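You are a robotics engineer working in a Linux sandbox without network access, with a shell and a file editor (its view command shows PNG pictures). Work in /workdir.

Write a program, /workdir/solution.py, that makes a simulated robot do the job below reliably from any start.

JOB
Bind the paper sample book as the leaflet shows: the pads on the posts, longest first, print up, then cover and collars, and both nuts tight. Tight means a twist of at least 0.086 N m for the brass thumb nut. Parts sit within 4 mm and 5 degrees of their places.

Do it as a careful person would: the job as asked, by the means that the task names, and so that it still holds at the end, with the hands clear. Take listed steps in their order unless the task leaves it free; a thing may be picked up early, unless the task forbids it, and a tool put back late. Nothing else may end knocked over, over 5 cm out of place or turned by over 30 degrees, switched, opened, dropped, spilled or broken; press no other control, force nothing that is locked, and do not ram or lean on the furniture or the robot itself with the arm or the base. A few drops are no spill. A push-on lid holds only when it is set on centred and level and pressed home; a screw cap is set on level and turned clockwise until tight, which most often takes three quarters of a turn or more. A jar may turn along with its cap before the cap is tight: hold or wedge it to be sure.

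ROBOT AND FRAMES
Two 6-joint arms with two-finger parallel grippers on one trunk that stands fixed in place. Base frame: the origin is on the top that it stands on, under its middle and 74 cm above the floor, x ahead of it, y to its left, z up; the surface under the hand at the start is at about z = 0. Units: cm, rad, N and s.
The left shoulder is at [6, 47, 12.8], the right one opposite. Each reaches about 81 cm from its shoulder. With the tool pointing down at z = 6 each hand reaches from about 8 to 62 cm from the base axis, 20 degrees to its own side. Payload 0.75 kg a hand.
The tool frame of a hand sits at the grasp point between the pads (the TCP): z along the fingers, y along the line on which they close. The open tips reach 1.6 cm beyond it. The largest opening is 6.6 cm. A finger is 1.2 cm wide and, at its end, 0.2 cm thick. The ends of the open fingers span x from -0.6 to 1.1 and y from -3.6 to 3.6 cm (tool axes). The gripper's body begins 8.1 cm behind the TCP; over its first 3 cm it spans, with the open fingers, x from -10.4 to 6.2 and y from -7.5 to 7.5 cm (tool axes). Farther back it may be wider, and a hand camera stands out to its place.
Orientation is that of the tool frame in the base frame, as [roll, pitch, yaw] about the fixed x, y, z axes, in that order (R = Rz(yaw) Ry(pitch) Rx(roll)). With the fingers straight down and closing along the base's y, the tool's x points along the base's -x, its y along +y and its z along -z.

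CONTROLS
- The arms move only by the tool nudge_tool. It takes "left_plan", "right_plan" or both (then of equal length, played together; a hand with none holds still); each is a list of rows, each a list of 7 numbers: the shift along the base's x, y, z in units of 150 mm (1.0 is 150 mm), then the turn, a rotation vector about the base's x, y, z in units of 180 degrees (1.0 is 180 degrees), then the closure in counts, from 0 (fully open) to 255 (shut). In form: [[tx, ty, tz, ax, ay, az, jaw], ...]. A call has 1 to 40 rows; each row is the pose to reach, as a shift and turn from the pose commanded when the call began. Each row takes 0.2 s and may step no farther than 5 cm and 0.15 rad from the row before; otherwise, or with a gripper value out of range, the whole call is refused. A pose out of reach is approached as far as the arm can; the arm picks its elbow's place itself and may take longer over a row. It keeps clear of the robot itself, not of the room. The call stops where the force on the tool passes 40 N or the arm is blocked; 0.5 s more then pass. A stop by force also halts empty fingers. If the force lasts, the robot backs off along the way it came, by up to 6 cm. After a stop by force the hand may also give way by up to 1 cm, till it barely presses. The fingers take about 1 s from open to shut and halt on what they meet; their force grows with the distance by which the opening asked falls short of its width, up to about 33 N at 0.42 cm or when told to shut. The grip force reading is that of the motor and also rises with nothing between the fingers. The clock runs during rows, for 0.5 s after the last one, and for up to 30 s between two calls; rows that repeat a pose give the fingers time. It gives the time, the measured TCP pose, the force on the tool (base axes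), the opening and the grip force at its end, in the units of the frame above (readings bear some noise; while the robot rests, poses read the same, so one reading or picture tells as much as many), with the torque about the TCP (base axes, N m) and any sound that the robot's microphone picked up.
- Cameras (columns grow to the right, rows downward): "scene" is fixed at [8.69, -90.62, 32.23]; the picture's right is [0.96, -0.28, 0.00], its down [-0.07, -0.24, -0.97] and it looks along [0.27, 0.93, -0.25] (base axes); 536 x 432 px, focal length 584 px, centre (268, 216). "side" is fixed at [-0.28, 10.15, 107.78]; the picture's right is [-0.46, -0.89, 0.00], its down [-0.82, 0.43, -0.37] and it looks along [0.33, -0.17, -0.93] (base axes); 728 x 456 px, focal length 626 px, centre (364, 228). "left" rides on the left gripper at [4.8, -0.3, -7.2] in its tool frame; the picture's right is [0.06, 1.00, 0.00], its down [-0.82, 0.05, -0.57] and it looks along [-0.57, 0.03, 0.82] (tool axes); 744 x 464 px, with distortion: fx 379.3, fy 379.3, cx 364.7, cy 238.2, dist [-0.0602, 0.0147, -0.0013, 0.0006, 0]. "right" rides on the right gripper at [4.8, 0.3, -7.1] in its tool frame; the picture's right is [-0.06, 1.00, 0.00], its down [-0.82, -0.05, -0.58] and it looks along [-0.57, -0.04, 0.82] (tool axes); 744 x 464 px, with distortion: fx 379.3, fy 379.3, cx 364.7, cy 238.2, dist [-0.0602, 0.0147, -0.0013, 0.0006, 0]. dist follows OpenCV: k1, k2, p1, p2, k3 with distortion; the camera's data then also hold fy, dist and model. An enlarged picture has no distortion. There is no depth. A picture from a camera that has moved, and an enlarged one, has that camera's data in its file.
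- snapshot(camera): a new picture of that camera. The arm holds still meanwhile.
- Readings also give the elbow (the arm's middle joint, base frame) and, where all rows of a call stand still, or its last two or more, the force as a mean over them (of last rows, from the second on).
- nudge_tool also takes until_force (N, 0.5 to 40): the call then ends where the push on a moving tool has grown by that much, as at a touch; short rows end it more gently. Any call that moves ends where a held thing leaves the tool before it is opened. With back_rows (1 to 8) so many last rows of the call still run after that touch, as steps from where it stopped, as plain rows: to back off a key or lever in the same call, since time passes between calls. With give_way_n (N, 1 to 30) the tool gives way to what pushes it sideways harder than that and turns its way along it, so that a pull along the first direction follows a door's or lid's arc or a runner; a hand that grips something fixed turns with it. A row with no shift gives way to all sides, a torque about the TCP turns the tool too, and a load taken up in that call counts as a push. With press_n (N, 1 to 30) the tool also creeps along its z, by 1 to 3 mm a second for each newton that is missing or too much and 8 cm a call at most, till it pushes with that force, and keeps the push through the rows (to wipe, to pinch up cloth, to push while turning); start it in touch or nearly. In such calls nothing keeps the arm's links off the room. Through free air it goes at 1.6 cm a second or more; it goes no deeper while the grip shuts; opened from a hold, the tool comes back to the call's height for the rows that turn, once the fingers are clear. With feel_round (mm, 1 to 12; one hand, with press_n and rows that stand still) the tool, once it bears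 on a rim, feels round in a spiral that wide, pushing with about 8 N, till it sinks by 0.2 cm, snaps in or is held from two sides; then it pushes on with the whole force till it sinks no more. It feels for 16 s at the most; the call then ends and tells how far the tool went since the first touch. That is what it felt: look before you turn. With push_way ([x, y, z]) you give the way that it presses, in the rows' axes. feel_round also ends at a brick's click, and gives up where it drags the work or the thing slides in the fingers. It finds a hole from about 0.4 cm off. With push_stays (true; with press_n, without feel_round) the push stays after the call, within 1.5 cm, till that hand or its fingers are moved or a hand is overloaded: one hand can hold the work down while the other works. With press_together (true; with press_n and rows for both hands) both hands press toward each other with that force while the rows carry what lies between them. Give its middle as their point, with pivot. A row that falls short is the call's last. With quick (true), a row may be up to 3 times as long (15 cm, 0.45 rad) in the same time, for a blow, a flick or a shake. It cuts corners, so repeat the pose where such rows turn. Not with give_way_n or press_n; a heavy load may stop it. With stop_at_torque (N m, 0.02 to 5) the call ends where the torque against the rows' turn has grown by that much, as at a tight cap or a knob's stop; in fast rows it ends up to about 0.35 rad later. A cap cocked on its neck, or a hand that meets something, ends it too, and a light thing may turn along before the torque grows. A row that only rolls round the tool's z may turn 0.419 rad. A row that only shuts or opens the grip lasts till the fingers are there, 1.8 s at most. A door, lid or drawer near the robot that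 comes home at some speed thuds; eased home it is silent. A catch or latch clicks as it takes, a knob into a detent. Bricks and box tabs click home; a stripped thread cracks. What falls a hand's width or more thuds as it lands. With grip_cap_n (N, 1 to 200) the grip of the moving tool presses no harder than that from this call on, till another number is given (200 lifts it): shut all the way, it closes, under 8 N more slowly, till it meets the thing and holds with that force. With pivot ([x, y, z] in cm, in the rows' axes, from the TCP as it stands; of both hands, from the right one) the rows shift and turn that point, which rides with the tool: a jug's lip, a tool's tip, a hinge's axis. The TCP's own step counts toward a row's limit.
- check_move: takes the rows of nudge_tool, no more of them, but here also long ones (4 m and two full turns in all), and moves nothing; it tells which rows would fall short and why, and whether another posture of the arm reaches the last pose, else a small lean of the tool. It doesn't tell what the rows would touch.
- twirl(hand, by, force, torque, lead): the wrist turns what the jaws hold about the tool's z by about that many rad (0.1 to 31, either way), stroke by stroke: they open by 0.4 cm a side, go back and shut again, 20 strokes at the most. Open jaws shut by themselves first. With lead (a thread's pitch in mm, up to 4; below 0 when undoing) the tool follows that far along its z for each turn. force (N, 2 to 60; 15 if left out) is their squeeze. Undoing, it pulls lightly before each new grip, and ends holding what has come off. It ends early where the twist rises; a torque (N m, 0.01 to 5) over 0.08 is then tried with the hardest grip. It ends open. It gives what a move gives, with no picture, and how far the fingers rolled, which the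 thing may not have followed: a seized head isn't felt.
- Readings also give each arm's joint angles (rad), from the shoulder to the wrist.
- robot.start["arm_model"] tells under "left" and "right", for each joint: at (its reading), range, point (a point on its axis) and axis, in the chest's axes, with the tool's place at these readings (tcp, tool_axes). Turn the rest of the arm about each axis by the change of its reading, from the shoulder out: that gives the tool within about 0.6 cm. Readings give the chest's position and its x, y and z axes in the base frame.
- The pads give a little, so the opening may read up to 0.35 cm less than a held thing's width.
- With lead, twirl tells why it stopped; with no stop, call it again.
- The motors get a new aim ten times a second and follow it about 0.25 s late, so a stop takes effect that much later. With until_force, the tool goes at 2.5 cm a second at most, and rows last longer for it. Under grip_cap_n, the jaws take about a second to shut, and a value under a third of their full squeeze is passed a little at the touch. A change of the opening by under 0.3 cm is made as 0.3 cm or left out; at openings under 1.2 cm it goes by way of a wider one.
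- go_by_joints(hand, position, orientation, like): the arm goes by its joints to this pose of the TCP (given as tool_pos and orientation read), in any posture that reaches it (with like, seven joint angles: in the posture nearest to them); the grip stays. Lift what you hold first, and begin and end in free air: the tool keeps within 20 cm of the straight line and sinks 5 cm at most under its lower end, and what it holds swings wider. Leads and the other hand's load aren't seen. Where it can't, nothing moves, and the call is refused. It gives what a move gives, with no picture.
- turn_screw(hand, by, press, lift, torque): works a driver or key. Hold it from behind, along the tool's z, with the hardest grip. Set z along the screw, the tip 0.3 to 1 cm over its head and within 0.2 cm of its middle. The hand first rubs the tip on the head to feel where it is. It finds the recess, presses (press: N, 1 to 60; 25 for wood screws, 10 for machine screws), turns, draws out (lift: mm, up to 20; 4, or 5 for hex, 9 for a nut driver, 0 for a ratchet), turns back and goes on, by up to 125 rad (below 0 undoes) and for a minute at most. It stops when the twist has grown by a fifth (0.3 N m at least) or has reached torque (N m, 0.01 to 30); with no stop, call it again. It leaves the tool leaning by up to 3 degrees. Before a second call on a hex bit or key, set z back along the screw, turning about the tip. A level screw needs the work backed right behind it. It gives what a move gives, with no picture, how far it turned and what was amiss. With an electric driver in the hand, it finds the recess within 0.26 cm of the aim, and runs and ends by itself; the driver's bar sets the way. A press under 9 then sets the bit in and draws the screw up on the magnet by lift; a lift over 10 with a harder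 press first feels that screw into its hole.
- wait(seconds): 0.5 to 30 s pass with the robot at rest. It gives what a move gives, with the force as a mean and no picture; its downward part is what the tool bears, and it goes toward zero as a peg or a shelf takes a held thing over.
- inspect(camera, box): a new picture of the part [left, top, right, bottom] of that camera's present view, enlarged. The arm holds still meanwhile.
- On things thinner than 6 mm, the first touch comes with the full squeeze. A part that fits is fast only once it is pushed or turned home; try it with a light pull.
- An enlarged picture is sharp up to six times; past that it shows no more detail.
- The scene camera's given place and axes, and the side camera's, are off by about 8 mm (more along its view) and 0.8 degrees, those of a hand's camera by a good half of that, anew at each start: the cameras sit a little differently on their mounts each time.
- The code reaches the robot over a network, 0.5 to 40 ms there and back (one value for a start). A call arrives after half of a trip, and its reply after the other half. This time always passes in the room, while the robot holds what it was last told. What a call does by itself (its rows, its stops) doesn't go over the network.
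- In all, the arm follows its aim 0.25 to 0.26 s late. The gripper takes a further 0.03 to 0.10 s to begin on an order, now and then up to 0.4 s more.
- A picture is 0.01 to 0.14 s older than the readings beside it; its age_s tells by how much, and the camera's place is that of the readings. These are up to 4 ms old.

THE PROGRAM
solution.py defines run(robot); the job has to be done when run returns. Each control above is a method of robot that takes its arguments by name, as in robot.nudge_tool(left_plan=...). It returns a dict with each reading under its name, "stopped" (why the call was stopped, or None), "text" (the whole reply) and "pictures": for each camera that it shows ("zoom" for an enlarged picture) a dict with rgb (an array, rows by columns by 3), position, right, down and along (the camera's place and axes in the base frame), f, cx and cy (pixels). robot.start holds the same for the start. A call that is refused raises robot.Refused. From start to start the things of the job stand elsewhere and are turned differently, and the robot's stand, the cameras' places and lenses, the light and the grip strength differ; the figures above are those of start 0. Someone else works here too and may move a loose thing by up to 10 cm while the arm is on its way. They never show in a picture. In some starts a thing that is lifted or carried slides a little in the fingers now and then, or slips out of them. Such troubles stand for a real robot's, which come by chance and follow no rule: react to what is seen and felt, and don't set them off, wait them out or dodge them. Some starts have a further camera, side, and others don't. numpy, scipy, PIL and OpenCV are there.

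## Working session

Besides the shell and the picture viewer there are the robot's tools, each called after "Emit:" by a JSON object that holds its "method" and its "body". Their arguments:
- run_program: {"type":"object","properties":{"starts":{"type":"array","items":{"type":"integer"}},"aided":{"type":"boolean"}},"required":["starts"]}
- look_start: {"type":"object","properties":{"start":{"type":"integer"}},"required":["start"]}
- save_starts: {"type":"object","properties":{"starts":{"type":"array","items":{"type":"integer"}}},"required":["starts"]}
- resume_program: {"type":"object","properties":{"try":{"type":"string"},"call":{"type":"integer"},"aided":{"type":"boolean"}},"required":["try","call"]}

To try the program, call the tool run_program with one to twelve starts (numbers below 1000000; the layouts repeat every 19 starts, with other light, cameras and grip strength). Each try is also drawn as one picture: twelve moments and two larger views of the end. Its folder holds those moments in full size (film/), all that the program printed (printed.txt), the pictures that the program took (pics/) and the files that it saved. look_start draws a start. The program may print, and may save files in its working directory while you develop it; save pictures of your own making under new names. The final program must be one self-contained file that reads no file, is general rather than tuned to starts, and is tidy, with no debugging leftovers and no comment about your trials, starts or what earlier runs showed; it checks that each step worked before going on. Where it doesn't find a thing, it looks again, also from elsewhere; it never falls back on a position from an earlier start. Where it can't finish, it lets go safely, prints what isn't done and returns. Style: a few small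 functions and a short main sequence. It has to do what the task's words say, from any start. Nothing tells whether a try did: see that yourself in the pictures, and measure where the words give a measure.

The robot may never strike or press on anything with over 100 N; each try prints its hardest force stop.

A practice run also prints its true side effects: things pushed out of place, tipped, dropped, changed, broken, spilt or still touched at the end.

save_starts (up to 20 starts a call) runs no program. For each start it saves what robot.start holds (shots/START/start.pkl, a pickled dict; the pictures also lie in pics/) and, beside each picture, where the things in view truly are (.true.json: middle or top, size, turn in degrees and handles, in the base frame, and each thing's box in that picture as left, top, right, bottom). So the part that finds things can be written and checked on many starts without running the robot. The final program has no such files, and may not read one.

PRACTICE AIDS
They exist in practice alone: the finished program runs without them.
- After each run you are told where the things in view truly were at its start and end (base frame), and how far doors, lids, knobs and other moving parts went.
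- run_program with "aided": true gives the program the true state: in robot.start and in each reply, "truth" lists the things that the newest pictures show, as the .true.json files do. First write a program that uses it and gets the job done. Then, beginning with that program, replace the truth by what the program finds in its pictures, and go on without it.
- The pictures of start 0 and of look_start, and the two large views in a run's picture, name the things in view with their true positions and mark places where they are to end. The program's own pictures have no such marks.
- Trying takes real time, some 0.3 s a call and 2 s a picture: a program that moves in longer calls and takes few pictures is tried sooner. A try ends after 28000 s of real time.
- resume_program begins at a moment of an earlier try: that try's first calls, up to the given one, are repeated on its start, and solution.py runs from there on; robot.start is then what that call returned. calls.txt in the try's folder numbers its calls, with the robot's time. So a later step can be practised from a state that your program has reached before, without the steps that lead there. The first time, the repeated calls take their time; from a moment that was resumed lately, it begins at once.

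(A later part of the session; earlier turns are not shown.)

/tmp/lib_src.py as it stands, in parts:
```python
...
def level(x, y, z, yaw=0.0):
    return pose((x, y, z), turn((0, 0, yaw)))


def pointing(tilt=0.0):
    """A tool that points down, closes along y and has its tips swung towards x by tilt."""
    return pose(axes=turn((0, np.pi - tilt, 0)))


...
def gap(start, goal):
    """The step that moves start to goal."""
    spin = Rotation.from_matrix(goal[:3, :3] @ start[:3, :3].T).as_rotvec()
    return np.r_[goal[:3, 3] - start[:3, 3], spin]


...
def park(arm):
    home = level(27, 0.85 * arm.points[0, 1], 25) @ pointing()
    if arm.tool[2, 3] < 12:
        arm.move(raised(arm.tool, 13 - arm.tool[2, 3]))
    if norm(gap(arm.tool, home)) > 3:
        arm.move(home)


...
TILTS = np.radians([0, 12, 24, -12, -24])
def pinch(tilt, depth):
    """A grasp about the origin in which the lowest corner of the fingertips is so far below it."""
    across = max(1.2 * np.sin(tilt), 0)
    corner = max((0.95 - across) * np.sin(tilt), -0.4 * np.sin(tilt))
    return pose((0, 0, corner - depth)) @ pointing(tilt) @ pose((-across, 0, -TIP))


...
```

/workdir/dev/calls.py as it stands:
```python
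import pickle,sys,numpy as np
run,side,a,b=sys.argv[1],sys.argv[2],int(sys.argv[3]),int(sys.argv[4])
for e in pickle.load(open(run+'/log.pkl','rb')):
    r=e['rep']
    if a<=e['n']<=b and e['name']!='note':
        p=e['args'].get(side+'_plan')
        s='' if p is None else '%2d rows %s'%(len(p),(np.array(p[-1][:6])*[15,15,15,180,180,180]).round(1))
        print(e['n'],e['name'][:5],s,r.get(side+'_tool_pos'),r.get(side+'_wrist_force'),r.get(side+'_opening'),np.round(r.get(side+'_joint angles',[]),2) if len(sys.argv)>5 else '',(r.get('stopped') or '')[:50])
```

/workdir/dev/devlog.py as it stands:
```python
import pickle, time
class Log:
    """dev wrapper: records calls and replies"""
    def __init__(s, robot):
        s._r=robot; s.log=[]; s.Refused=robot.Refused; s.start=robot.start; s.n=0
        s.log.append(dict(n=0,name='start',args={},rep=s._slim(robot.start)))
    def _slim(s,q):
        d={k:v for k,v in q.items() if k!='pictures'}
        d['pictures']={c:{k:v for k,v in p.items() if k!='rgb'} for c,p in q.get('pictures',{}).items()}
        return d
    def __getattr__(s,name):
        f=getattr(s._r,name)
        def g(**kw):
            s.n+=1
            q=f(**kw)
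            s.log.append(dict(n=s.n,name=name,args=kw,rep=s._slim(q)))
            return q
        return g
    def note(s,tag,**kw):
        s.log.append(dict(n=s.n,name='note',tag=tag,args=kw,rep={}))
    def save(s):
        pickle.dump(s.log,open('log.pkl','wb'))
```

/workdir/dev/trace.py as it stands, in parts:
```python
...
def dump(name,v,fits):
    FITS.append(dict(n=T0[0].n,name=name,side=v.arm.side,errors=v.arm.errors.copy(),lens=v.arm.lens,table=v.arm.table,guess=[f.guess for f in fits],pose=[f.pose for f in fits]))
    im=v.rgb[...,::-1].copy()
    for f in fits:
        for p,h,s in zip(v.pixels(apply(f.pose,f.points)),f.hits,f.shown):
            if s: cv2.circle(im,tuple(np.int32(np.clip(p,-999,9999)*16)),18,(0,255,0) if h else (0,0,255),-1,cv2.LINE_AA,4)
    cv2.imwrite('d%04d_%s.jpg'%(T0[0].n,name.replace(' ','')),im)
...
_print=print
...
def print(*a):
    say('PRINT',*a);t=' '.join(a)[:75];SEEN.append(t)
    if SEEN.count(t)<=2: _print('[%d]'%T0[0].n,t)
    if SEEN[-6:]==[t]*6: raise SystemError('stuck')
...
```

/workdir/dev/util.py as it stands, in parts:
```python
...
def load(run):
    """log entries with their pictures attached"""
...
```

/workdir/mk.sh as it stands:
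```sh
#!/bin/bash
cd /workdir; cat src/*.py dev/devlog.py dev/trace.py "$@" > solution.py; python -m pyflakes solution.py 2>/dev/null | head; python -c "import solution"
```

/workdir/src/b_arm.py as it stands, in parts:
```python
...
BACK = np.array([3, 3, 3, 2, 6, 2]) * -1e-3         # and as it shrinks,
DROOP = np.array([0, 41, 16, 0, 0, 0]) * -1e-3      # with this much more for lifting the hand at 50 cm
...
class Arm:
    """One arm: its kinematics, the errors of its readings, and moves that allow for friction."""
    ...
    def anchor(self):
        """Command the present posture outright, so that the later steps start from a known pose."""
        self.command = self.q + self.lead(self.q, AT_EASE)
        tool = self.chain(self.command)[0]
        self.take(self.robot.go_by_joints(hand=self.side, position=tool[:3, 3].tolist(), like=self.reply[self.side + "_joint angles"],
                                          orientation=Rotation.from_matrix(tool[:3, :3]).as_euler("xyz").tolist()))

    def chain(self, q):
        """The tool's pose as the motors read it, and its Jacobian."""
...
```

```bash
cd /workdir; python - <<'E'
import numpy as np
np.set_printoptions(linewidth=220,suppress=True,precision=1)
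m=np.load('runs/033_start117/moves.npy')
for r in m:
    if 216<=r[0]<=246:
        print(int(r[0]),'miss',r[1:4]*10,'z %.1f'%r[7],'dq',r[8:14]*1e3,'slack',r[14:20]*1e3,'lev',r[20:22],'before',r[24:30]*1e3)
E
python dev/calls.py runs/033_start125 right 401 424 j | cut -c1-200
```

```text
217 miss [ 1.5  1.4 -3.6] z 11.9 dq [ 490.2  444.7 -650.8 -242.9  209.   532.9] slack [  7.1  -0.8 -26.5  -9.4   9.7   5.7] lev [58.8 32.7] before [  2.3 -45.    9.8  -5.5 -12.1   6.6]
218 miss [-1.4 -0.3  1.4] z 11.4 dq [ 8.1  4.4 -7.1 -9.   2.3  8. ] slack [  3.1   1.1 -26.8  -4.6   8.9  -0.8] lev [58.9 32.7] before [  7.1  -0.8 -26.5  -9.4   9.7   5.7]
221 miss [-0.4 -0.8 -3.9] z 5.3 dq [-68.5 110.5   6.9  11.3 -84.2 -43.1] slack [ -3.3 -14.   -2.4  -0.3  -9.1   1.1] lev [60.  32.2] before [ -0.2 -23.1   2.8  -1.1  -5.5   0.9]
223 miss [-0.6 -1.3 -1.9] z 4.9 dq [-0.5  4.  -1.2  0.9 -4.2  1.5] slack [ -0.1 -62.4  18.2  -9.6 -14.5   5.8] lev [60.1 32.2] before [ -3.3 -14.   -2.4  -0.3  -9.1   1.1]
224 miss [ -1.4   3.5 -12.8] z 3.3 dq [  3.2  25.4  42.3 -14.4 -32.   12.7] slack [  0.5  -9.6 -10.2  -3.6   0.7   2. ] lev [59.6 31.4] before [ -0.1 -62.4  18.2  -9.6 -14.5   5.8]
226 miss [-1.4 -0.5 -2.2] z 6.0 dq [  2.1 -40.6 -47.8   6.4  70.1 -26.9] slack [ -1.7 -63.7   3.    0.1  -9.1  -1.3] lev [59.6 31.9] before [  0.1 -18.9  -8.1  -1.9   1.1  -2. ]
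228 miss [-0.7 -1.7  4. ] z 10.0 dq [-192.7 -719.7 1079.4  -35.  -442.5 -112.8] slack [ -4.6 -40.3   1.2   0.4  -1.1  -9.2] lev [43.8 31.5] before [ -1.7 -63.7   3.    0.1  -9.1  -1.3]
230 miss [ 0.4 -1.4 -2.4] z 11.0 dq [-178.5  114.9 -180.5   47.1  -22.1 -208. ] slack [ -4.1 -10.3  -8.1  -2.1  -5.6  -7.7] lev [49.2 33.8] before [ -4.6 -40.3   1.2   0.4  -1.1  -9.2]
241 miss [ 0.5 -1.5 11.4] z 3.5 dq [   6.3   37.7   70.5  -65.6 -127.8   97.2] slack [ -1.5  18.7   7.3  -0.8 -17.2   1.9] lev [49.1 31.2] before [-0.9 -2.2 -6.2 -7.   3.9  3.3]
242 miss [ 0.9 -1.6 10.9] z 3.5 dq [ -1.1  -1.8   6.2  -2.7 -11.3   5.9] slack [ -5.7  41.2   5.5  10.9 -17.2  -9.3] lev [49.1 31.3] before [ -1.5  18.7   7.3  -0.8 -17.2   1.9]
246 miss [-1.  -1.3  2.1] z 7.7 dq [ -0.5 -47.6 -43.9  42.1  80.4 -54.6] slack [  2.  -40.6  -8.   -9.9  -1.6   8. ] lev [49.2 32.6] before [  0.8 -14.9  -7.4   4.    2.1  -1.9]
401 inspe  None None None [] 
402 nudge  6 rows [-0.2 -0.1  6.3  0.1  0.1  0.1] [46.23, -30.1, 12.31] [-0.9, 0.0, -4.9] 1.33 [ 0.49  0.09  0.    1.87 -0.27  0.83  0.52] 
403 nudge 19 rows [-5.6 38.7 -1.5  2.4 -2.1 30.7] [41.14, 8.27, 11.64] [-6.8, -13.7, -3.8] 1.33 [ 1.07  0.9   0.    0.6  -0.23  1.22  0.48] 
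404 inspe  None None None [] 
405 nudge  4 rows [-0.9 -0.5  2.8  2.8 -1.9 -0.2] [40.29, 7.95, 12.34] [7.8, 15.0, 2.2] 1.33 [ 1.08  0.82  0.    0.73 -0.25  1.14  0.5 ] 
406 nudge  5 rows [ 0.   0.1 -3.2 -2.5  1.3 -0. ] [40.24, 8.0, 11.35] [-7.0, -13.8, -2.1] 1.33 [ 1.08  0.84  0.    0.72 -0.24  1.15  0.5 ] 
407 nudge  5 rows [-0.  -0.  -1.2 -1.   0.5  0. ] [40.3, 8.03, 10.56] [0.0, 0.1, 1.7] 1.33 [ 1.08  0.85  0.    0.73 -0.25  1.14  0.51] 
408 nudge  7 rows [ 0.1 -0.1  0.  -0.2 -0.2 -0.1] [40.27, 7.84, 10.08] [-5.0, -9.5, -1.6] 1.33 [ 1.08  0.85  0.    0.73 -0.26  1.15  0.51] 
409 nudge  7 rows [ 0.1  0.1  0.1  0.4 -0.4  0.1] [40.32, 8.07, 10.14] [0.8, 3.2, 1.4] 1.33 [ 1.08  0.86  0.    0.72 -0.26  1.14  0.51] 
410 nudge  7 rows [ 0.1 -0.1 -0.  -0.2 -0.1 -0.3] [40.25, 8.02, 9.82] [-0.5, -1.2, 0.4] 1.33 [ 1.09  0.86  0.    0.73 -0.26  1.14  0.52] 
411 nudge  7 rows [ 0.1 -0.   0.  -0.2 -0.4  0.1] [40.45, 8.02, 10.29] [-5.8, -10.2, -1.1] 1.33 [ 1.09  0.86  0.    0.71 -0.26  1.15  0.51] 
412 nudge  7 rows [-0.1 -0.  -0.  -0.   0.3 -0.2] [40.45, 7.82, 10.13] [-2.1, -3.0, 0.6] 1.33 [ 1.08  0.86  0.    0.72 -0.26  1.16  0.52] 
413 nudge  7 rows [-0.1  0.2  0.   0.3  0.1  0.4] [40.46, 8.11, 10.09] [-1.8, -4.7, -1.6] 1.3 [ 1.08  0.86  0.    0.72 -0.26  1.14  0.51] 
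414 nudge  7 rows [-0.1 -0.1 -0.1 -0.3  0.4 -0.3] [40.31, 8.0, 9.91] [2.5, 5.1, 2.7] 1.3 [ 1.09  0.86  0.    0.72 -0.26  1.14  0.51] 
415 nudge  7 rows [ 0.1 -0.   0.  -0.  -0.2 -0.1] [40.32, 7.96, 9.82] [3.4, 7.9, 2.6] 1.3 [ 1.08  0.86  0.    0.72 -0.26  1.14  0.51] 
416 nudge  7 rows [ 0.1  0.   0.   0.1 -0.2 -0.1] [40.3, 8.0, 10.1] [-0.7, -1.6, 0.2] 1.3 [ 1.09  0.86  0.    0.71 -0.26  1.15  0.51] 
417 nudge  7 rows [ 0.1 -0.   0.  -0.1 -0.2  0. ] [40.52, 8.04, 10.08] [4.8, 8.5, 6.4] 1.3 [ 1.09  0.86  0.    0.72 -0.27  1.14  0.52] 
418 nudge  5 rows [-0.  -0.  -1.5 -1.2  0.6 -0. ] [40.53, 8.05, 10.08] [-7.1, -11.5, 6.1] 1.3 [ 1.09  0.86  0.    0.72 -0.27  1.14  0.52] 
419 nudge  5 rows [-0.  -0.  -0.6 -0.5  0.3  0. ] [40.6, 8.08, 9.98] [0.8, 2.5, 11.2] 1.3 [ 1.09  0.86  0.    0.72 -0.27  1.14  0.52] 
420 nudge  5 rows [-0.  -0.  -0.6 -0.5  0.2 -0. ] [40.66, 8.15, 9.9] [-4.2, -9.2, 10.5] 1.3 [ 1.09  0.87  0.    0.72 -0.27  1.14  0.52] 
421 nudge  5 rows [-0.  -0.  -0.5 -0.4  0.2  0. ] [40.71, 8.15, 9.7] [-3.5, -5.9, 12.2] 1.3 [ 1.08  0.87  0.    0.71 -0.27  1.14  0.51] 
422 inspe  None None None [] 
423 nudge  6 rows [ 0.3  0.4  3.3  3.  -1.9  0.2] [40.67, 8.16, 9.67] [-4.9, -8.5, -2.6] 1.3 [ 1.08  0.87  0.    0.71 -0.27  1.14  0.51] 
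424 nudge  6 rows [ 0.   0.1  4.6  3.7 -2.   0. ] [40.71, 8.2, 12.01] [-0.1, -1.5, -3.6] 1.3 [ 1.08  0.84  0.    0.71 -0.27  1.14  0.51] 
```

```bash
cd /workdir; cat > dev/selfcol.py <<'E'

def main(robot):
    arm=Arm(robot,'right');park(arm);arm.anchor()
    here=arm.chain(arm.command)[0]
    def rows(poses): return [[*map(float,gap(here,p)/np.repeat([15,np.pi],3)),0] for p in poses]
    base=arm.points[0]
    _print('points',arm.points.round(1))
    for az,yaw in ((45,75),(45,0),(45,45)):
        poses=[level(base[0]+r*np.cos(np.radians(az)),base[1]+r*np.sin(np.radians(az)),z,np.radians(yaw))@pointing() for r,z in ((22,10),(22,0.5),(18,0.5),(16,0.5),(14,0.5),(12,0.5),(10,0.5),(16,0.5),(22,0.5))]
        r=robot.check_move(right_plan=rows(poses))
        _print({k:v for k,v in r.items() if k!='pictures'})
E
./mk.sh dev/selfcol.py
```

```text
(no output)
```

Emit:
{"method": "run_program", "body": {"starts": [132]}}

```text
start 132: the program ran to its end; ended at 3 s after 5 calls; force stops 0; side effects: none; picture: runs/034_start132/film.png
truly, at the start (base frame, cm): black sample pad middle [32.8, -53.6, 1.7], turned -91.0 degrees; purple sample pad middle [18.2, 30.3, 1.7], turned -88.0 degrees; blue sample pad middle [18.9, 13.1, 1.7], turned -88.0 degrees; teal sample pad middle [33.0, -36.4, 1.7], turned -91.0 degrees; green sample pad middle [18.5, 21.7, 1.7], turned -88.0 degrees; yellow sample pad middle [33.1, -27.8, 1.7], turned -91.0 degrees; orange sample pad middle [32.9, -45.0, 1.7], turned -91.0 degrees; red sample pad middle [19.2, 4.5, 1.7], turned -88.0 degrees; pink sample pad middle [44.0, 22.4, 1.7], turned -61.0 degrees; leather cover middle [48.1, 14.8, 1.7], turned -61.0 degrees; steel collar middle [52.5, -21.8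, 0.3], turned 114.0 degrees; steel collar middle [49.4, 1.0, 0.3], turned -153.0 degrees; brass thumb nut middle [34.9, 6.0, 0.6], turned 164.0 degrees; brass thumb nut middle [16.1, -37.6, 0.6], turned 24.0 degrees; ribbed rest middle [33.0, -40.7, 0.7], turned -91.0 degrees; reply card pack middle [67.0, 35.0, 4.5], turned -83.0 degrees
truly, at the end (base frame, cm): black sample pad middle [32.8, -53.6, 1.7], turned -91.0 degrees; purple sample pad middle [18.2, 30.3, 1.7], turned -88.0 degrees; blue sample pad middle [18.9, 13.1, 1.7], turned -88.0 degrees; teal sample pad middle [33.0, -36.4, 1.7], turned -91.0 degrees; green sample pad middle [18.5, 21.7, 1.7], turned -88.0 degrees; yellow sample pad middle [33.1, -27.8, 1.7], turned -91.0 degrees; orange sample pad middle [32.9, -45.0, 1.7], turned -91.0 degrees; red sample pad middle [19.2, 4.5, 1.7], turned -88.0 degrees; pink sample pad middle [44.0, 22.4, 1.7], turned -61.0 degrees; leather cover middle [48.1, 14.8, 1.7], turned -61.0 degrees; steel collar middle [52.5, -21.8, 0.3], turned 114.0 degrees; steel collar middle [49.4, 1.0, 0.3], turned -153.0 degrees; brass thumb nut middle [34.9, 6.0, 0.6], turned 164.0 degrees; brass thumb nut middle [16.1, -37.6, 0.6], turned 24.0 degrees; ribbed rest middle [33.0, -40.7, 0.7], turned -91.0 degrees; peg board middle [47.0, -32.0, 0.7], turned -90.0 degrees
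points [[  6.  -47.    8. ]
 [  6.  -47.   12.8]
 [  3.1 -48.2  43.2]
 [ 21.  -40.8  48.5]
 [ 29.9 -37.2  51.1]
 [ 29.8 -37.2  40.7]]
{'stopped': None, 'text': "right hand would fall short: row 4, 5, 6, 7, 8 (row 4: the arm would meet the robot's body; short by 1.0 cm and 0.0 rad; another posture of the arm reaches the last pose)", 'right hand would fall short': "row 4, 5, 6, 7, 8 (row 4: the arm would meet the robot's body; short by 1.0 cm and 0.0 rad; another posture of the arm reaches the last pose)"}
{'stopped': None, 'text': "right hand would fall short: row 4, 5, 6, 7, 8 (row 4: the arm would meet the robot's body; short by 1.7 cm and 0.0 rad; another posture of the arm reaches the last pose)", 'right hand would fall short': "row 4, 5, 6, 7, 8 (row 4: the arm would meet the robot's body; short by 1.7 cm and 0.0 rad; another posture of the arm reaches the last pose)"}
{'stopped': None, 'text': "right hand would fall short: row 4, 5, 6, 7, 8 (row 4: the arm would meet the robot's body; short by 1.4 cm and 0.0 rad; another posture of the arm reaches the last pose)", 'right hand would fall short': "row 4, 5, 6, 7, 8 (row 4: the arm would meet the robot's body; short by 1.4 cm and 0.0 rad; another posture of the arm reaches the last pose)"}
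```

```bash
cd /workdir; cat > dev/selfcol.py <<'E'

def main(robot):
    import re
    arm=Arm(robot,'right');park(arm);arm.anchor()
    here=arm.chain(arm.command)[0]
    def rows(poses): return [[*map(float,gap(here,p)/np.repeat([15,np.pi],3)),0] for p in poses]
    base=arm.points[0];out=[]
    def test(poses):
        try: r=robot.check_move(right_plan=rows(poses))
        except robot.Refused as e: _print('refused',e);return
        t=r.get('right hand would fall short','')
        bad=[int(x) for x in re.findall(r'\d+',t.split('(')[0])]
        out.extend((p,i+1 in bad,t) for i,p in enumerate(poses))
    for az in (-45,0,30,60,90):
        for dyaw in (-135,-90,-45,0,45,90,135):
            for tilt in TILTS:
                test([level(base[0]+r*np.cos(np.radians(az)),base[1]+r*np.sin(np.radians(az)),0,np.radians(az+dyaw))@pinch(tilt,0) for r in range(26,7,-1)])
    for x in (0,4,8,12,16):
        for dyaw in (-90,-45,0,45,90):
            for tilt in (0,0.42,-0.42):
                test([level(x,y,0,np.radians(90+dyaw))@pinch(tilt,0) for y in range(-26,13,1)])
    pickle.dump(out,open('selfcol.pkl','wb'))
E
./mk.sh dev/selfcol.py
```

```text
(no output)
```

Emit:
{"method": "run_program", "body": {"starts": [132], "aided": true}}

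```text
start 132: the program ran to its end; ended at 13 s after 252 calls; force stops 0; side effects: none; picture: runs/035_start132/film.png
truly, at the start (base frame, cm): black sample pad middle [32.8, -53.6, 1.7], turned -91.0 degrees; purple sample pad middle [18.2, 30.3, 1.7], turned -88.0 degrees; blue sample pad middle [18.9, 13.1, 1.7], turned -88.0 degrees; teal sample pad middle [33.0, -36.4, 1.7], turned -91.0 degrees; green sample pad middle [18.5, 21.7, 1.7], turned -88.0 degrees; yellow sample pad middle [33.1, -27.8, 1.7], turned -91.0 degrees; orange sample pad middle [32.9, -45.0, 1.7], turned -91.0 degrees; red sample pad middle [19.2, 4.5, 1.7], turned -88.0 degrees; pink sample pad middle [44.0, 22.4, 1.7], turned -61.0 degrees; leather cover middle [48.1, 14.8, 1.7], turned -61.0 degrees; steel collar middle [52.5, -21.8, 0.3], turned 114.0 degrees; steel collar middle [49.4, 1.0, 0.3], turned -153.0 degrees; brass thumb nut middle [34.9, 6.0, 0.6], turned 164.0 degrees; brass thumb nut middle [16.1, -37.6, 0.6], turned 24.0 degrees; ribbed rest middle [33.0, -40.7, 0.7], turned -91.0 degrees; reply card pack middle [67.0, 35.0, 4.5], turned -83.0 degrees
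truly, at the end (base frame, cm): black sample pad middle [32.8, -53.6, 1.7], turned -91.0 degrees; purple sample pad middle [18.2, 30.3, 1.7], turned -88.0 degrees; blue sample pad middle [18.9, 13.1, 1.7], turned -88.0 degrees; teal sample pad middle [33.0, -36.4, 1.7], turned -91.0 degrees; green sample pad middle [18.5, 21.7, 1.7], turned -88.0 degrees; yellow sample pad middle [33.1, -27.8, 1.7], turned -91.0 degrees; orange sample pad middle [32.9, -45.0, 1.7], turned -91.0 degrees; red sample pad middle [19.2, 4.5, 1.7], turned -88.0 degrees; pink sample pad middle [44.0, 22.4, 1.7], turned -61.0 degrees; leather cover middle [48.1, 14.8, 1.7], turned -61.0 degrees; steel collar middle [52.5, -21.8, 0.3], turned 114.0 degrees; steel collar middle [49.4, 1.0, 0.3], turned -153.0 degrees; brass thumb nut middle [34.9, 6.0, 0.6], turned 164.0 degrees; brass thumb nut middle [16.1, -37.6, 0.6], turned 24.0 degrees; ribbed rest middle [33.0, -40.7, 0.7], turned -91.0 degrees; peg board middle [47.0, -32.0, 0.7], turned -90.0 degrees
```

```bash
cd /workdir; cat > an53.py <<'E'
import pickle,numpy as np,re,collections
out=pickle.load(open('runs/035_start132/selfcol.pkl','rb'))
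i=0
print('first bad radius (of tips), rows: az,dyaw; cols tilt 0 12 24 -12 -24')
for az in (-45,0,30,60,90):
    s=''
    for dyaw in (-135,-90,-45,0,45,90,135):
        s+=' | '
        for t in range(5):
            g=out[i:i+19];i+=19
            bad=[26-k for k,o in enumerate(g) if o[1]]
            why=g[0][2]
            s+='%2d%s '%(bad[0] if bad else 0,'b' if 'body' in why else '?' if why else ' ')
    print('%3d'%az,s)
for x in (0,4,8,12,16):
    s=''
    for dyaw in (-90,-45,0,45,90):
        s+=' | '
        for t in range(3):
            g=out[i:i+39];i+=39
            bad=[-26+k for k,o in enumerate(g) if o[1]]
            why=g[0][2]
            s+='%3d%s '%(bad[0] if bad else 99,'b' if 'body' in why else 's' if 'stretch' in why else '?' if why else ' ')
    print('x %3d'%x,s)
print(collections.Counter(re.sub(r'[\d.]+','',o[2].split('(')[-1])[:70] for o in out))
E
python an53.py
```

```text
first bad radius (of tips), rows: az,dyaw; cols tilt 0 12 24 -12 -24
-45  | 17b 16b 26? 18b 20b  | 17b 18b 18b 17b 17b  | 16b 17b 19b 15b 13b  | 13b 19b 20b 12b 11b  | 17b 18b 20b 16b 14b  | 17b 17b 17b 18b 18b  | 16b 15b 13b 18b 20b 
  0  | 16b 15b 14b 17b 19b  | 16b 16b 17b 18b 18b  | 16b 18b 19b 15b 14b  | 13b 18b 19b 12b 10b  | 16b 17b 19b 15b 14b  | 16b 18b 18b 17b 17b  | 16b 16b 15b 18b 19b 
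 30  | 17b 16b 14b 18b 20b  | 17b 17b 17b 17b 17b  | 17b 18b 19b 15b 14b  | 13b 18b 20b 11b 10b  | 17b 18b 19b 16b 14b  | 17b 17b 17b 17b 17b  | 17b 15b 14b 18b 20b 
 60  | 15b 14b 13b 17b 19b  | 16b 16b 16b 16b 18b  | 17b 17b 19b 16b 14b  | 14b 18b 20b 12b 10b  | 15b 17b 18b 14b 13b  | 17b 17b 18b 17b 16b  | 26? 26? 26? 26? 26? 
 90  | 16b 15b 14b 18b 20b  | 17b 18b 17b 16b 16b  | 15b 16b 18b 14b 13b  | 15b 18b 19b 11b 10b  | 16b 18b 19b 15b 14b  | 26? 26? 16b 26? 26?  | 26? 26? 26? 26? 26? 
x   0  | -10b -10b -10b  |  -9b  -7b -12b  | -13b  -7b -18b  |  -9b  -7b -12b  | -26? -10b -26? 
x   4  | -10b -10b  -8b  | -10b  -8b -11b  |  -6b -26b -18b  | -10b  -4b -11b  | -26?  -8b -26? 
x   8  |  -3b  -9b  99   |  -6b  -6b  -6b  |  -6b  -4b  -9b  |  -9b   1b -15b  | -26?  99  -26? 
x  12  |  99   -2b  12?  |  99   -3b   7?  |  99   99    5?  |  99   99  -14b  | -26?  12? -26? 
x  16  |  99   99   11?  |  99   99    6?  |  99   99    4?  |  99   99    8?  | -26?  11? -26? 
Counter({"row : the arm would meet the robot's body; short by  cm and  rad; no c": 3859, ' is at the shoulder); short by  cm and  rad; no clear posture reaches ': 792, "row : the arm would meet the robot's body; short by  cm and  rad; anot": 741, '': 624, ' is at the shoulder); short by  cm and  rad; another posture of the ar': 234})
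```

```bash
cd /workdir; cat > an54.py <<'E'
import glob,re,numpy as np,sys
rows=[]
for run in sorted(sum((glob.glob('runs/%s_*'%k) for k in sys.argv[1:]),[])):
    L=open(run+'/trace.txt').read().split('\n')
    for i,l in enumerate(L[:-1]):
        if ' press ' in l and ' grip ' in L[i+1]:
            g=[float(x) for x in re.findall(r'\[([^\]]*)\]',l)[1].split()]
            rows.append((run[5:],l.split()[0],g,L[i+1].split('grip')[1]))
z=np.array([r[2] for r in rows]);print(len(z),'z pct',np.percentile(z[:,2],[0,1,5,25,50,75,95,99,100]).round(1),'xy',np.percentile(np.hypot(z[:,0],z[:,1]),[50,90,99,100]).round(1))
for r in rows:
    if abs(r[2][2])>3 or np.hypot(*r[2][:2])>3: print(r)
rows=[]
for run in sorted(sum((glob.glob('runs/%s_*'%k) for k in sys.argv[1:]),[])):
    L=open(run+'/trace.txt').read().split('\n')
    for i,l in enumerate(L[:-1]):
        if ' settle ' in l and ' sink ' in L[i-1]:
            g=[float(x) for x in re.findall(r'\[([^\]]*)\]',l)[1].split()]
            rows.append(g)
z=np.array(rows);print(len(z),'settle z pct',np.percentile(z[:,2],[0,1,5,25,50,75,95,99,100]).round(1),'xy',np.percentile(np.hypot(z[:,0],z[:,1]),[50,90,99,100]).round(1))
E
python an54.py 032 033
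```

```text
356 z pct [-12.8  -7.4  -2.9  -0.9  -0.2   0.8   1.5   1.8   2. ] xy [0.7 1.5 3.5 8.7]
('032_start107', '[157]', [-1.0, 0.5, -3.6], ' 255 5.5 [ 33.2  -11.29   2.89]')
('032_start114', '[344]', [-1.0, 0.2, -4.3], ' 255 5.47 [30.47 17.72  2.87]')
('032_start114', '[375]', [-0.3, -0.3, -4.6], ' 255 5.47 [47.62 22.9   2.82]')
('032_start114', '[404]', [-1.1, 0.8, -7.8], ' 255 5.47 [47.   14.23  2.46]')
('032_start96', '[144]', [-0.2, -0.9, -3.6], ' 255 5.5 [ 27.83 -11.2    2.74]')
('032_start99', '[310]', [-0.1, -1.4, -5.1], ' 255 5.47 [30.27  5.38  2.73]')
('033_start116', '[408]', [-0.1, -0.8, -3.8], ' 255 5.47 [33.04 27.65  2.42]')
('033_start116', '[437]', [-0.4, 1.0, -7.0], ' 255 5.47 [48.68 34.25  2.05]')
('033_start116', '[470]', [-2.7, 2.0, -8.1], ' 255 5.41 [47.61 25.71  1.94]')
('033_start117', '[224]', [-1.4, 3.7, -12.8], ' 255 5.4 [26.03 -9.3   1.96]')
('033_start117', '[659]', [-2.8, 2.4, -0.4], ' 255 1.4 [46.71  5.63  1.73]')
('033_start120', '[149]', [-0.4, 1.2, -3.9], ' 255 5.5 [26.87 -9.09  2.52]')
('033_start121', '[339]', [-0.6, -0.3, -3.2], ' 255 5.49 [45.7  16.39  2.41]')
('033_start121', '[394]', [-1.4, 0.1, -4.5], ' 255 5.49 [42.28  8.47  2.46]')
('033_start122', '[301]', [-0.8, -2.6, -8.4], ' 255 5.35 [29.21  3.54  1.96]')
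('033_start122', '[389]', [-1.0, 0.6, -3.2], ' 255 5.47 [44.01  8.38  2.4 ]')
('033_start123', '[425]', [-2.7, 1.5, -0.1], ' 255 1.3 [48.18  7.7   1.65]')
('033_start128', '[164]', [-0.5, 1.3, -3.4], ' 255 5.49 [ 33.85 -22.98   2.94]')
('033_start128', '[371]', [-2.5, -2.6, -0.4], ' 255 1.3 [42.77 -8.95  1.94]')
('033_start132', '[314]', [-0.9, -1.1, -5.6], ' 255 5.47 [20.8   4.05  2.46]')
('033_start132', '[548]', [-4.3, -7.6, 0.8], ' 255 1.18 [31.59 -0.75  3.28]')
278 settle z pct [-19.9 -12.2  -7.2  -4.3  -2.9  -1.6   0.1   0.8   1.2] xy [0.3 0.4 0.8 1.7]
```

```bash
cd /workdir; cat > an55.py <<'E'
import glob,re,numpy as np,sys
np.set_printoptions(linewidth=220,suppress=True,precision=1)
S=[]
for run in sorted(sum((glob.glob('runs/%s_*'%k) for k in sys.argv[1:]),[])):
    L=open(run+'/trace.txt').read().split('\n')
    for i,l in enumerate(L[:-1]):
        if ' settle ' in l and ' sink ' in L[i-1]:
            g=[float(x) for x in re.findall(r'\[([^\]]*)\]',l)[1].split()]
            s=float(L[i-1].split()[2])*10;n=int(l.split()[0][1:-1])-int(L[i-1].split()[0][1:-1])
            S.append((s,g[2]-s,n))
            if g[2]<-6.5: print(run[5:],l.split()[0],'sink',s,'settle',g,n,'|',L[i-2][8:50],'|',L[i+1][8:40])
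S=np.array(S);P=[0,1,5,25,50,75,95,99,100]
for k,nm in enumerate(('sink','creep','calls')): print(nm,np.percentile(S[:,k],P))
M=np.vstack([np.load(r+'/moves.npy') for r in sorted(sum((glob.glob('runs/%s_*'%k) for k in sys.argv[1:]),[]))])
dz=-M[:,9]*M[:,20]
small=(dz<-0.6)&(dz>-3)&(M[:,7]>2.6)&(M[:,7]<3.6)
for lo,hi in((-80,-50),(-50,-35),(-35,-20),(-20,-8),(-8,10)):
    k=small&(M[:,25]*1e3>lo)&(M[:,25]*1e3<=hi)
    if k.sum(): print('slack before',lo,hi,k.sum(),'zmiss',np.percentile(M[k,3]*10,[0,10,50,90,100]),'slack after',np.percentile(M[k,15]*1e3,[0,10,50,90,100]),'elbow',np.percentile(M[k,16]*1e3,[0,10,50,90,100]))
E
python an55.py 032 033
```

```text
032_start105 [89] sink -3.1 settle [-0.0, 0.1, -12.5] 10 | over [ 0.9 -3.5 16.4] [-4.5 -2.1 -0.4] | ink -0.00 [38.27 -5.06  9.14] [1
032_start105 [205] sink -4.2 settle [0.1, 0.2, -6.7] 10 | hover [ 0.4 -0.3 15.2] [ 1.1 -0.8 -0.2] | sink -0.02 [38.5  -5.19  9.25] [
032_start105 [367] sink -1.3 settle [0.2, 0.0, -9.0] 5 | hover [ 0.1  0.5 12.9] [-3.2 -1.2  0.1] | sink -0.27 [38.06 -4.9   8.74] [
032_start107 [472] sink -0.8999999999999999 settle [0.3, -0.0, -7.4] 2 | hover [-0.7 -0.2 16.9] [ 5.  -2.9  0. ] | sink 0.03 [40.46  8.24  9.42] [1
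032_start109 [223] sink -5.0 settle [0.2, 0.1, -7.0] 4 | hover [-0.6  1.4 15.2] [ 1.1 -0.6  0.2] | sink -0.11 [38.34 -0.05  9.26] [
032_start110 [263] sink 0.3 settle [-0.1, 0.3, -7.2] 4 | hover [-0.5 -0.5 14.1] [-0.9 -0.8  0.2] | sink -0.35 [38.75  0.45  8.83] [
032_start114 [118] sink -0.0 settle [0.1, -0.1, -7.2] 9 | hover [-0.5  0.  15.5] [-1.4 -0.5 -0.1] | sink -0.16 [38.92 -0.15  9.01] [
032_start114 [657] sink -4.1 settle [-0.2, 0.3, -7.3] 3 | hover [-1.5 -0.1 15.1] [-4.8 -3.7 -0.4] | sink 0.08 [40.99  1.73  9.5 ] [4
032_start96 [461] sink -2.9 settle [-0.1, -0.1, -8.1] 9 | hover [ 1.2 -0.5 15.9] [-1.3 -1.1 -0.1] | sink -0.25 [41.03  8.82  8.85] [
033_start116 [515] sink -7.7 settle [0.2, 0.2, -8.4] 2 | hover [ 0.8 -1.7 21.1] [-1.9 -1.5  0.1] | sink -0.53 [40.55 11.74  8.58] [
033_start116 [545] sink -5.2 settle [-0.2, -0.3, -8.3] 3 | hover [ 0.8 -0.5 16.5] [-1.1 -1.2  0.3] | sink -0.66 [40.92  8.09  8.26] [
033_start116 [576] sink -4.2 settle [0.2, 0.2, -7.6] 2 | hover [-0.9  0.2  9.6] [-0.6 -0.8 -0. ] | sink 0.05 [40.63 11.76  9.39] [0
033_start117 [500] sink -4.6000000000000005 settle [0.2, -0.3, -12.2] 9 | hover [ 1.7  1.2 15.8] [ 4.2 -2.6  0.3] | sink 0.03 [39.82  7.97  9.53] [3
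033_start122 [514] sink -1.3 settle [-0.0, -0.0, -6.6] 4 | hover [ 0.4  1.  17.6] [ 1.3 -1.4  0.1] | sink 0.00 [ 40.52 -11.47   9.56]
033_start122 [633] sink -3.4000000000000004 settle [0.3, 0.0, -6.6] 9 | hover [ 0.2  1.4 16.1] [ 1.4 -1.2 -0.2] | sink 0.15 [40.68 -7.8   9.71] [0
033_start128 [174] sink -4.2 settle [-0.1, 0.1, -12.3] 3 | hover [ 3.   0.8 10.8] [ 0.9 -0.4 -0.6] | sink 0.02 [38.23 -0.04  9.01] [-
033_start128 [225] sink -4.2 settle [-0.2, 0.1, -11.4] 1 | hover [ 2.8  1.  10.3] [ 1.  -0.2 -0.1] | sink 0.11 [ 3.842e+01 -2.000e-02
033_start128 [257] sink -5.8 settle [0.1, 0.1, -19.9] 6 | hover [ 2.4  1.8 10.9] [ 0.6 -0.4 -0.2] | sink -0.74 [38.37 -0.06  8.64] [
033_start128 [380] sink -4.3 settle [0.1, -0.1, -10.9] 1 | hover [ 2.2  1.9 12.5] [ 1.  -1.  -0.1] | sink -0.62 [39.78 -1.97  8.76] [
033_start128 [441] sink -3.2 settle [-0.1, -0.4, -8.2] 1 | hover [-2.1 -2.8 17.8] [ 3.1 -2.5 -0.2] | sink -0.01 [40.36 -1.88  9.68] [
033_start128 [749] sink -0.6 settle [0.1, -0.2, -7.0] 5 | hover [-0.9 -0.8 16.2] [-3.8 -3.   0.3] | sink 0.11 [40.41  1.9   9.74] [-
sink [-7.7 -5.1 -4.1 -1.5 -0.6  0.5  1.2  1.4  1.5]
creep [-14.1  -7.8  -5.6  -3.3  -2.2  -1.    0.    0.    0.3]
calls [ 0.  0.  0.  1.  3.  5.  9. 10. 10.]
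slack before -80 -50 19 zmiss [-12.8  -8.9  -5.1  -1.9   0.6] slack after [-23.6 -17.6 -10.4  -3.7   5.4] elbow [-36.2 -12.7   5.3  16.6  17.9]
slack before -50 -35 25 zmiss [-4.3 -3.4 -1.4  1.   1.2] slack after [-17.1 -12.6  -2.6   2.4   3.8] elbow [-11.3  -4.8  -0.3  11.7  20.9]
slack before -35 -20 15 zmiss [-7.  -4.1 -0.1  1.2 21.9] slack after [-14.8  -8.2  -1.6   0.4  18.1] elbow [-13.7  -0.9   5.3  10.2  70.8]
slack before -20 -8 25 zmiss [-6.1 -4.2 -2.  -0.8  0.1] slack after [-15.7 -11.6  -7.7  -0.4   0.2] elbow [-7.  -4.9  3.7 15.4 18.1]
slack before -8 10 240 zmiss [-5.1 -2.4 -0.8  1.1 33. ] slack after [-16.2  -7.2  -1.8   4.1  99.4] elbow [-14.2  -3.7   2.1   7.4  80.2]
```

```bash
cd /workdir; cat > an56.py <<'E'
import glob,numpy as np,sys
np.set_printoptions(linewidth=220,suppress=True,precision=1)
FORTH = np.array([3, -2, 3, 2, 3, 2]);BACK = -np.array([3, 3, 3, 2, 6, 2]);DROOP=-np.array([0,41,16,0,0,0])
A=[]
for r in sorted(sum((glob.glob('runs/%s_*'%k) for k in sys.argv[1:]),[])):
    M=np.load(r+'/moves.npy');s=''
    for left in (0,1):
        m=M[M[:,23]==left]
        for a,b in zip(m,m[1:]):
            if np.allclose(a[14:20],b[24:30],atol=1e-6) and b[7]>2.4: A.append((a,b))
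        f=m[(m[:,9]>0.01)&(m[:,9]<0.15)&(m[:,7]>2.4)];k=m[(m[:,9]<-0.01)&(m[:,9]>-0.3)]
        s+=' | forth %s back/50 %s'%(np.percentile(f[:,15]*1e3,[10,50,90]),np.percentile(k[:,15]*1e3/k[:,20]*50,[10,50,90]))
    print(r[5:],s)
a,b=np.array(A).transpose(1,0,2)
for j in range(6):
    for sg in (1,-1):
        for lo,hi in((0.004,0.06),(0.06,9)):
            k=(sg*a[:,8+j]>0.004)&(sg*b[:,8+j]>lo)&(sg*b[:,8+j]<hi)
            lev=lambda m:np.c_[0*m[:,0],m[:,20],m[:,21],0*m[:,:3]][:,j]
            nom=lambda m:(FORTH[j] if sg>0 else BACK[j]+DROOP[j]*lev(m)/50)
            x=(a[:,14+j]*1e3-nom(a))[k];y=(b[:,14+j]*1e3-nom(b))[k]
            if k.sum()>20: print(j,sg,lo,k.sum(),'mean %.1f'%y.mean(),'mad nominal %.1f keep %.1f half %.1f'%(abs(y).mean(),abs(y-x).mean(),abs(y-x/2).mean()),'corr %.2f'%np.corrcoef(x,y)[0,1])
E
python an56.py 032 033
```

```text
032_start105  | forth [-8.8 -4.   3. ] back/50 [-47.7 -43.5 -39.5] | forth [-10.6  -2.5   3. ] back/50 [-47.7 -40.8 -36.9]
032_start107  | forth [-6.  -1.5  1.1] back/50 [-48.2 -41.8 -24.1] | forth [-8.7 -3.6  1.6] back/50 [-49.6 -46.4 -41.6]
032_start109  | forth [-7.3 -2.5  3. ] back/50 [-50.2 -44.3 -41.3] | forth [-8.6 -6.  -0.6] back/50 [-46.5 -42.5 -39.2]
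032_start110  | forth [-9.5 -4.4  0.8] back/50 [-49.1 -43.2 -38.6] | forth [-11.4  -2.5   4.2] back/50 [-48.3 -43.9 -35.5]
032_start112  | forth [-6.8 -3.7  3.2] back/50 [-52.3 -48.5 -43.8] | forth [-6.2 -3.8  2. ] back/50 [-54.  -49.4  -9. ]
032_start114  | forth [-11.8  -2.3   2.7] back/50 [-50.9 -43.7 -37.9] | forth [-25.8 -14.1  -0.6] back/50 [-56.9 -43.  -34.4]
032_start96  | forth [-6.6 -1.5  3.3] back/50 [-53.3 -51.8 -48. ] | forth [-9.4 -4.   0.2] back/50 [-52.4 -47.8 -42.2]
032_start99  | forth [-7.3 -3.1  3.3] back/50 [-51.8 -47.4 -44. ] | forth [-4.8 -3.1  1.3] back/50 [-51.4 -46.2 -27.4]
033_start116  | forth [-3.6 -1.   5. ] back/50 [-63.3 -49.  -43.6] | forth [-21.9  -8.8  -2. ] back/50 [-60.1 -52.8 -40.8]
033_start117  | forth [-13.4  -5.7   5.1] back/50 [-58.7 -51.   -9.4] | forth [-8.8 -3.8  2.7] back/50 [-49.6 -44.8 -40.5]
033_start119  | forth [-7.8 -3.1 -0.4] back/50 [-46.1 -43.1 -32.6] | forth [-8.6 -4.8  3.6] back/50 [-53.1 -48.6 -43.5]
033_start120  | forth [-15.6  -7.2   0.5] back/50 [-51.4 -42.6 -13.1] | forth [-9.2 -4.   0.4] back/50 [-52.9 -46.3 -42.5]
033_start121  | forth [-8.6 -4.4  2.2] back/50 [-46.4 -43.8 -38.7] | forth [-11.7  -5.7  -0.5] back/50 [-52.1 -48.8 -41.6]
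033_start122  | forth [-10.3  -5.7   0.8] back/50 [-47.5 -43.  -37.7] | forth [-9.  -5.6  1.9] back/50 [-47.7 -43.  -38. ]
033_start123  | forth [-7.8 -3.9  1. ] back/50 [-49.9 -47.1 -43. ] | forth [-7.8 -3.8  2.4] back/50 [-48.3 -43.5 -39.1]
033_start125  | forth [-6.2 -2.   1.8] back/50 [-45.2 -40.3 -33.5] | forth [-8.5 -3.7  3.1] back/50 [-46.9 -43.  -38.5]
033_start127  | forth [-10.5  -3.4  -1.5] back/50 [-48.1 -42.3 -39.8] | forth [-9.6 -3.9  3.6] back/50 [-53.7 -48.  -43.1]
033_start128  | forth [-28.8 -12.9  -1. ] back/50 [-63.2 -52.4 -43.9] | forth [-9.  -2.4  2.7] back/50 [-51.4 -45.6 -40.7]
033_start130  | forth [-5.4 -0.7  3.8] back/50 [-50.6 -46.8 -44.9] | forth [-8.2 -3.5  2.4] back/50 [-52.6 -45.6 -41.4]
033_start132  | forth [-12.3  -5.2   3. ] back/50 [-49.8 -44.5 -40.3] | forth [-10.4  -2.9   0.8] back/50 [-50.7 -47.7 -20.6]
0 1 0.004 55 mean -0.8 mad nominal 1.8 keep 2.8 half 2.1 corr 0.31
0 1 0.06 134 mean 0.3 mad nominal 2.0 keep 2.6 half 2.1 corr 0.28
0 -1 0.004 74 mean 0.7 mad nominal 1.7 keep 2.4 half 1.9 corr 0.15
0 -1 0.06 138 mean -0.1 mad nominal 1.9 keep 2.3 half 1.9 corr 0.32
1 1 0.004 550 mean -4.7 mad nominal 8.1 keep 5.6 half 6.0 corr 0.66
1 1 0.06 288 mean -3.3 mad nominal 4.5 keep 4.1 half 4.0 corr 0.60
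1 -1 0.004 413 mean 0.9 mad nominal 6.4 keep 6.2 half 5.8 corr 0.17
1 -1 0.06 772 mean 2.4 mad nominal 5.6 keep 6.6 half 5.6 corr 0.19
2 1 0.004 394 mean -1.0 mad nominal 4.6 keep 4.7 half 3.8 corr 0.64
2 1 0.06 371 mean -4.8 mad nominal 6.1 keep 6.7 half 5.8 corr 0.28
2 -1 0.004 241 mean 5.6 mad nominal 11.1 keep 6.1 half 6.7 corr 1.00
2 -1 0.06 903 mean 1.5 mad nominal 8.0 keep 7.7 half 7.4 corr 0.75
3 1 0.004 196 mean -1.0 mad nominal 3.5 keep 3.2 half 2.9 corr 0.62
3 1 0.06 90 mean 1.2 mad nominal 3.7 keep 3.3 half 3.2 corr 0.91
3 -1 0.004 195 mean -0.8 mad nominal 3.4 keep 3.6 half 3.0 corr 0.51
3 -1 0.06 85 mean -1.5 mad nominal 2.7 keep 3.4 half 2.7 corr 0.27
4 1 0.004 336 mean -1.1 mad nominal 4.2 keep 5.2 half 3.9 corr 0.84
4 1 0.06 870 mean -0.5 mad nominal 4.8 keep 5.2 half 4.6 corr 0.78
4 -1 0.004 600 mean 1.4 mad nominal 4.1 keep 4.3 half 3.6 corr 0.57
4 -1 0.06 346 mean 2.9 mad nominal 4.8 keep 6.4 half 4.8 corr 0.51
5 1 0.004 253 mean 0.2 mad nominal 3.2 keep 4.2 half 3.2 corr 0.34
5 1 0.06 274 mean 1.6 mad nominal 3.6 keep 4.7 half 3.8 corr 0.10
5 -1 0.004 258 mean 0.6 mad nominal 3.9 keep 4.2 half 3.5 corr 0.53
5 -1 0.06 266 mean -1.5 mad nominal 4.1 keep 4.8 half 4.0 corr 0.54
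```

```bash
cd /workdir; cat > dev/joints.py <<'E'
import pickle,sys,numpy as np
np.set_printoptions(linewidth=220,suppress=True,precision=1)
run,side,a,b=sys.argv[1],sys.argv[2],int(sys.argv[3]),int(sys.argv[4])
prev=None
for e in pickle.load(open(run+'/log.pkl','rb')):
    r=e['rep']
    if a-3<=e['n']<=b and e['name']!='note' and side+'_joint angles' in r:
        q=np.array(r[side+'_joint angles'])[[0,1,3,4,5,6]];p=e['args'].get(side+'_plan')
        if prev is not None and e['n']>=a: print(e['n'],'%2d rows'%len(p or []),'dz %.2f'%(p[-1][2]*15 if p else 0),'z',r[side+'_tool_pos'][2],'dq',np.int32((q-prev)*1e3),'F',r[side+'_wrist_force'],'t',r['time'])
        prev=q
E
python dev/joints.py runs/033_start128 right 246 260; echo; python dev/joints.py runs/033_start116 left 464 472;  echo; python dev/joints.py runs/033_start116 left 508 517
```

```text
247  4 rows dz 1.25 z 7.98 dq [  0 -20 -29   8  49  -9] F [0.9, 0.3, -5.6] t 393.9
248 15 rows dz 2.25 z 10.51 dq [  453   803 -1256    -8   506   269] F [-5.1, -9.4, -2.1] t 397.4
250  9 rows dz 0.96 z 11.48 dq [ -84  103 -219   13   78  -96] F [-6.9, -11.3, -3.3] t 399.9
251  5 rows dz -2.53 z 9.83 dq [ 0 28  1  4 -6 -2] F [-3.5, -5.1, 5.5] t 401.4
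252  7 rows dz -0.04 z 8.95 dq [-2 19 -7  5 18 -7] F [-2.1, -0.6, 0.9] t 403.3
253  7 rows dz -0.01 z 8.9 dq [0 0 0 2 0 2] F [-1.5, -1.8, -0.1] t 405.3
254  7 rows dz -0.01 z 8.65 dq [ 0  0  9  3 -8  0] F [-0.9, -1.9, 0.3] t 407.2
255  7 rows dz -0.00 z 8.61 dq [0 0 0 0 2 0] F [-3.2, -4.9, -2.1] t 409.1
256  7 rows dz 0.00 z 8.57 dq [-2  0  0  2 -5 -2] F [1.7, 3.6, 1.4] t 411.1
257  7 rows dz -0.01 z 8.47 dq [ 0  2  4  2 -2 -1] F [4.4, 6.1, 3.1] t 413.0
259  7 rows dz -1.26 z 6.3 dq [   4  -26  123  -14 -127   28] F [6.2, 10.7, 3.2] t 415.0
260  6 rows dz -1.23 z 6.48 dq [  0   5 -15  -2   6   2] F [-6.4, -10.8, -0.9] t 416.7

464  6 rows dz -7.69 z 4.4 dq [   0   89  108    1 -188    2] F [0.9, -0.6, 2.1] t 736.1
466  4 rows dz 1.03 z 4.04 dq [-3  0 12 -1 -2 -4] F [6.6, -4.1, -0.6] t 737.4
467  4 rows dz 1.25 z 4.65 dq [ -2   0 -20   1   0  -3] F [-0.8, 0.4, -3.6] t 738.8
468  4 rows dz -0.18 z 4.62 dq [ 7 -7  8  3  0  7] F [7.8, -3.8, -1.5] t 740.1
469  4 rows dz -0.11 z 4.67 dq [-5  0  1 -3 10 -2] F [6.5, -4.2, -1.2] t 741.4
470  6 rows dz -4.39 z 2.1 dq [  0  39  28  -3 -48   0] F [2.0, -0.6, 3.0] t 743.1
471  6 rows dz 0.43 z 2.07 dq [ 0  7 -8 -4  2  2] F [-6.6, 3.3, 1.1] t 744.9
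472  6 rows dz 5.40 z 5.62 dq [  2 -42 -60   0 107   0] F [0.2, 0.3, -4.0] t 746.6

508 12 rows dz -1.27 z 11.9 dq [-104 -431  798  -35 -370   39] F [4.8, -7.4, 0.1] t 804.1
509  4 rows dz 1.54 z 13.09 dq [  2 -11 -18  -3  10 -13] F [2.7, -1.4, -2.9] t 805.5
511  5 rows dz -0.65 z 12.99 dq [ 18 -42  76 -18 -58  56] F [5.4, -7.2, -0.1] t 807.1
512  5 rows dz -3.19 z 11.39 dq [ 2 32  0  0  0  2] F [-2.9, 1.9, 0.6] t 808.6
513  5 rows dz -1.28 z 10.1 dq [-2 24  0  0 -2  2] F [-2.6, 3.5, 0.5] t 810.1
514  7 rows dz 0.00 z 10.01 dq [ 2  2  0  0  4 -6] F [-1.1, 0.5, 1.4] t 812.0
515  7 rows dz 0.03 z 10.03 dq [ 0  0  0 -6  0  2] F [-1.8, 3.2, 0.7] t 813.9
516  5 rows dz -1.26 z 9.09 dq [ 0 21  0 -1  0  2] F [-1.5, 1.3, 3.8] t 815.5
```

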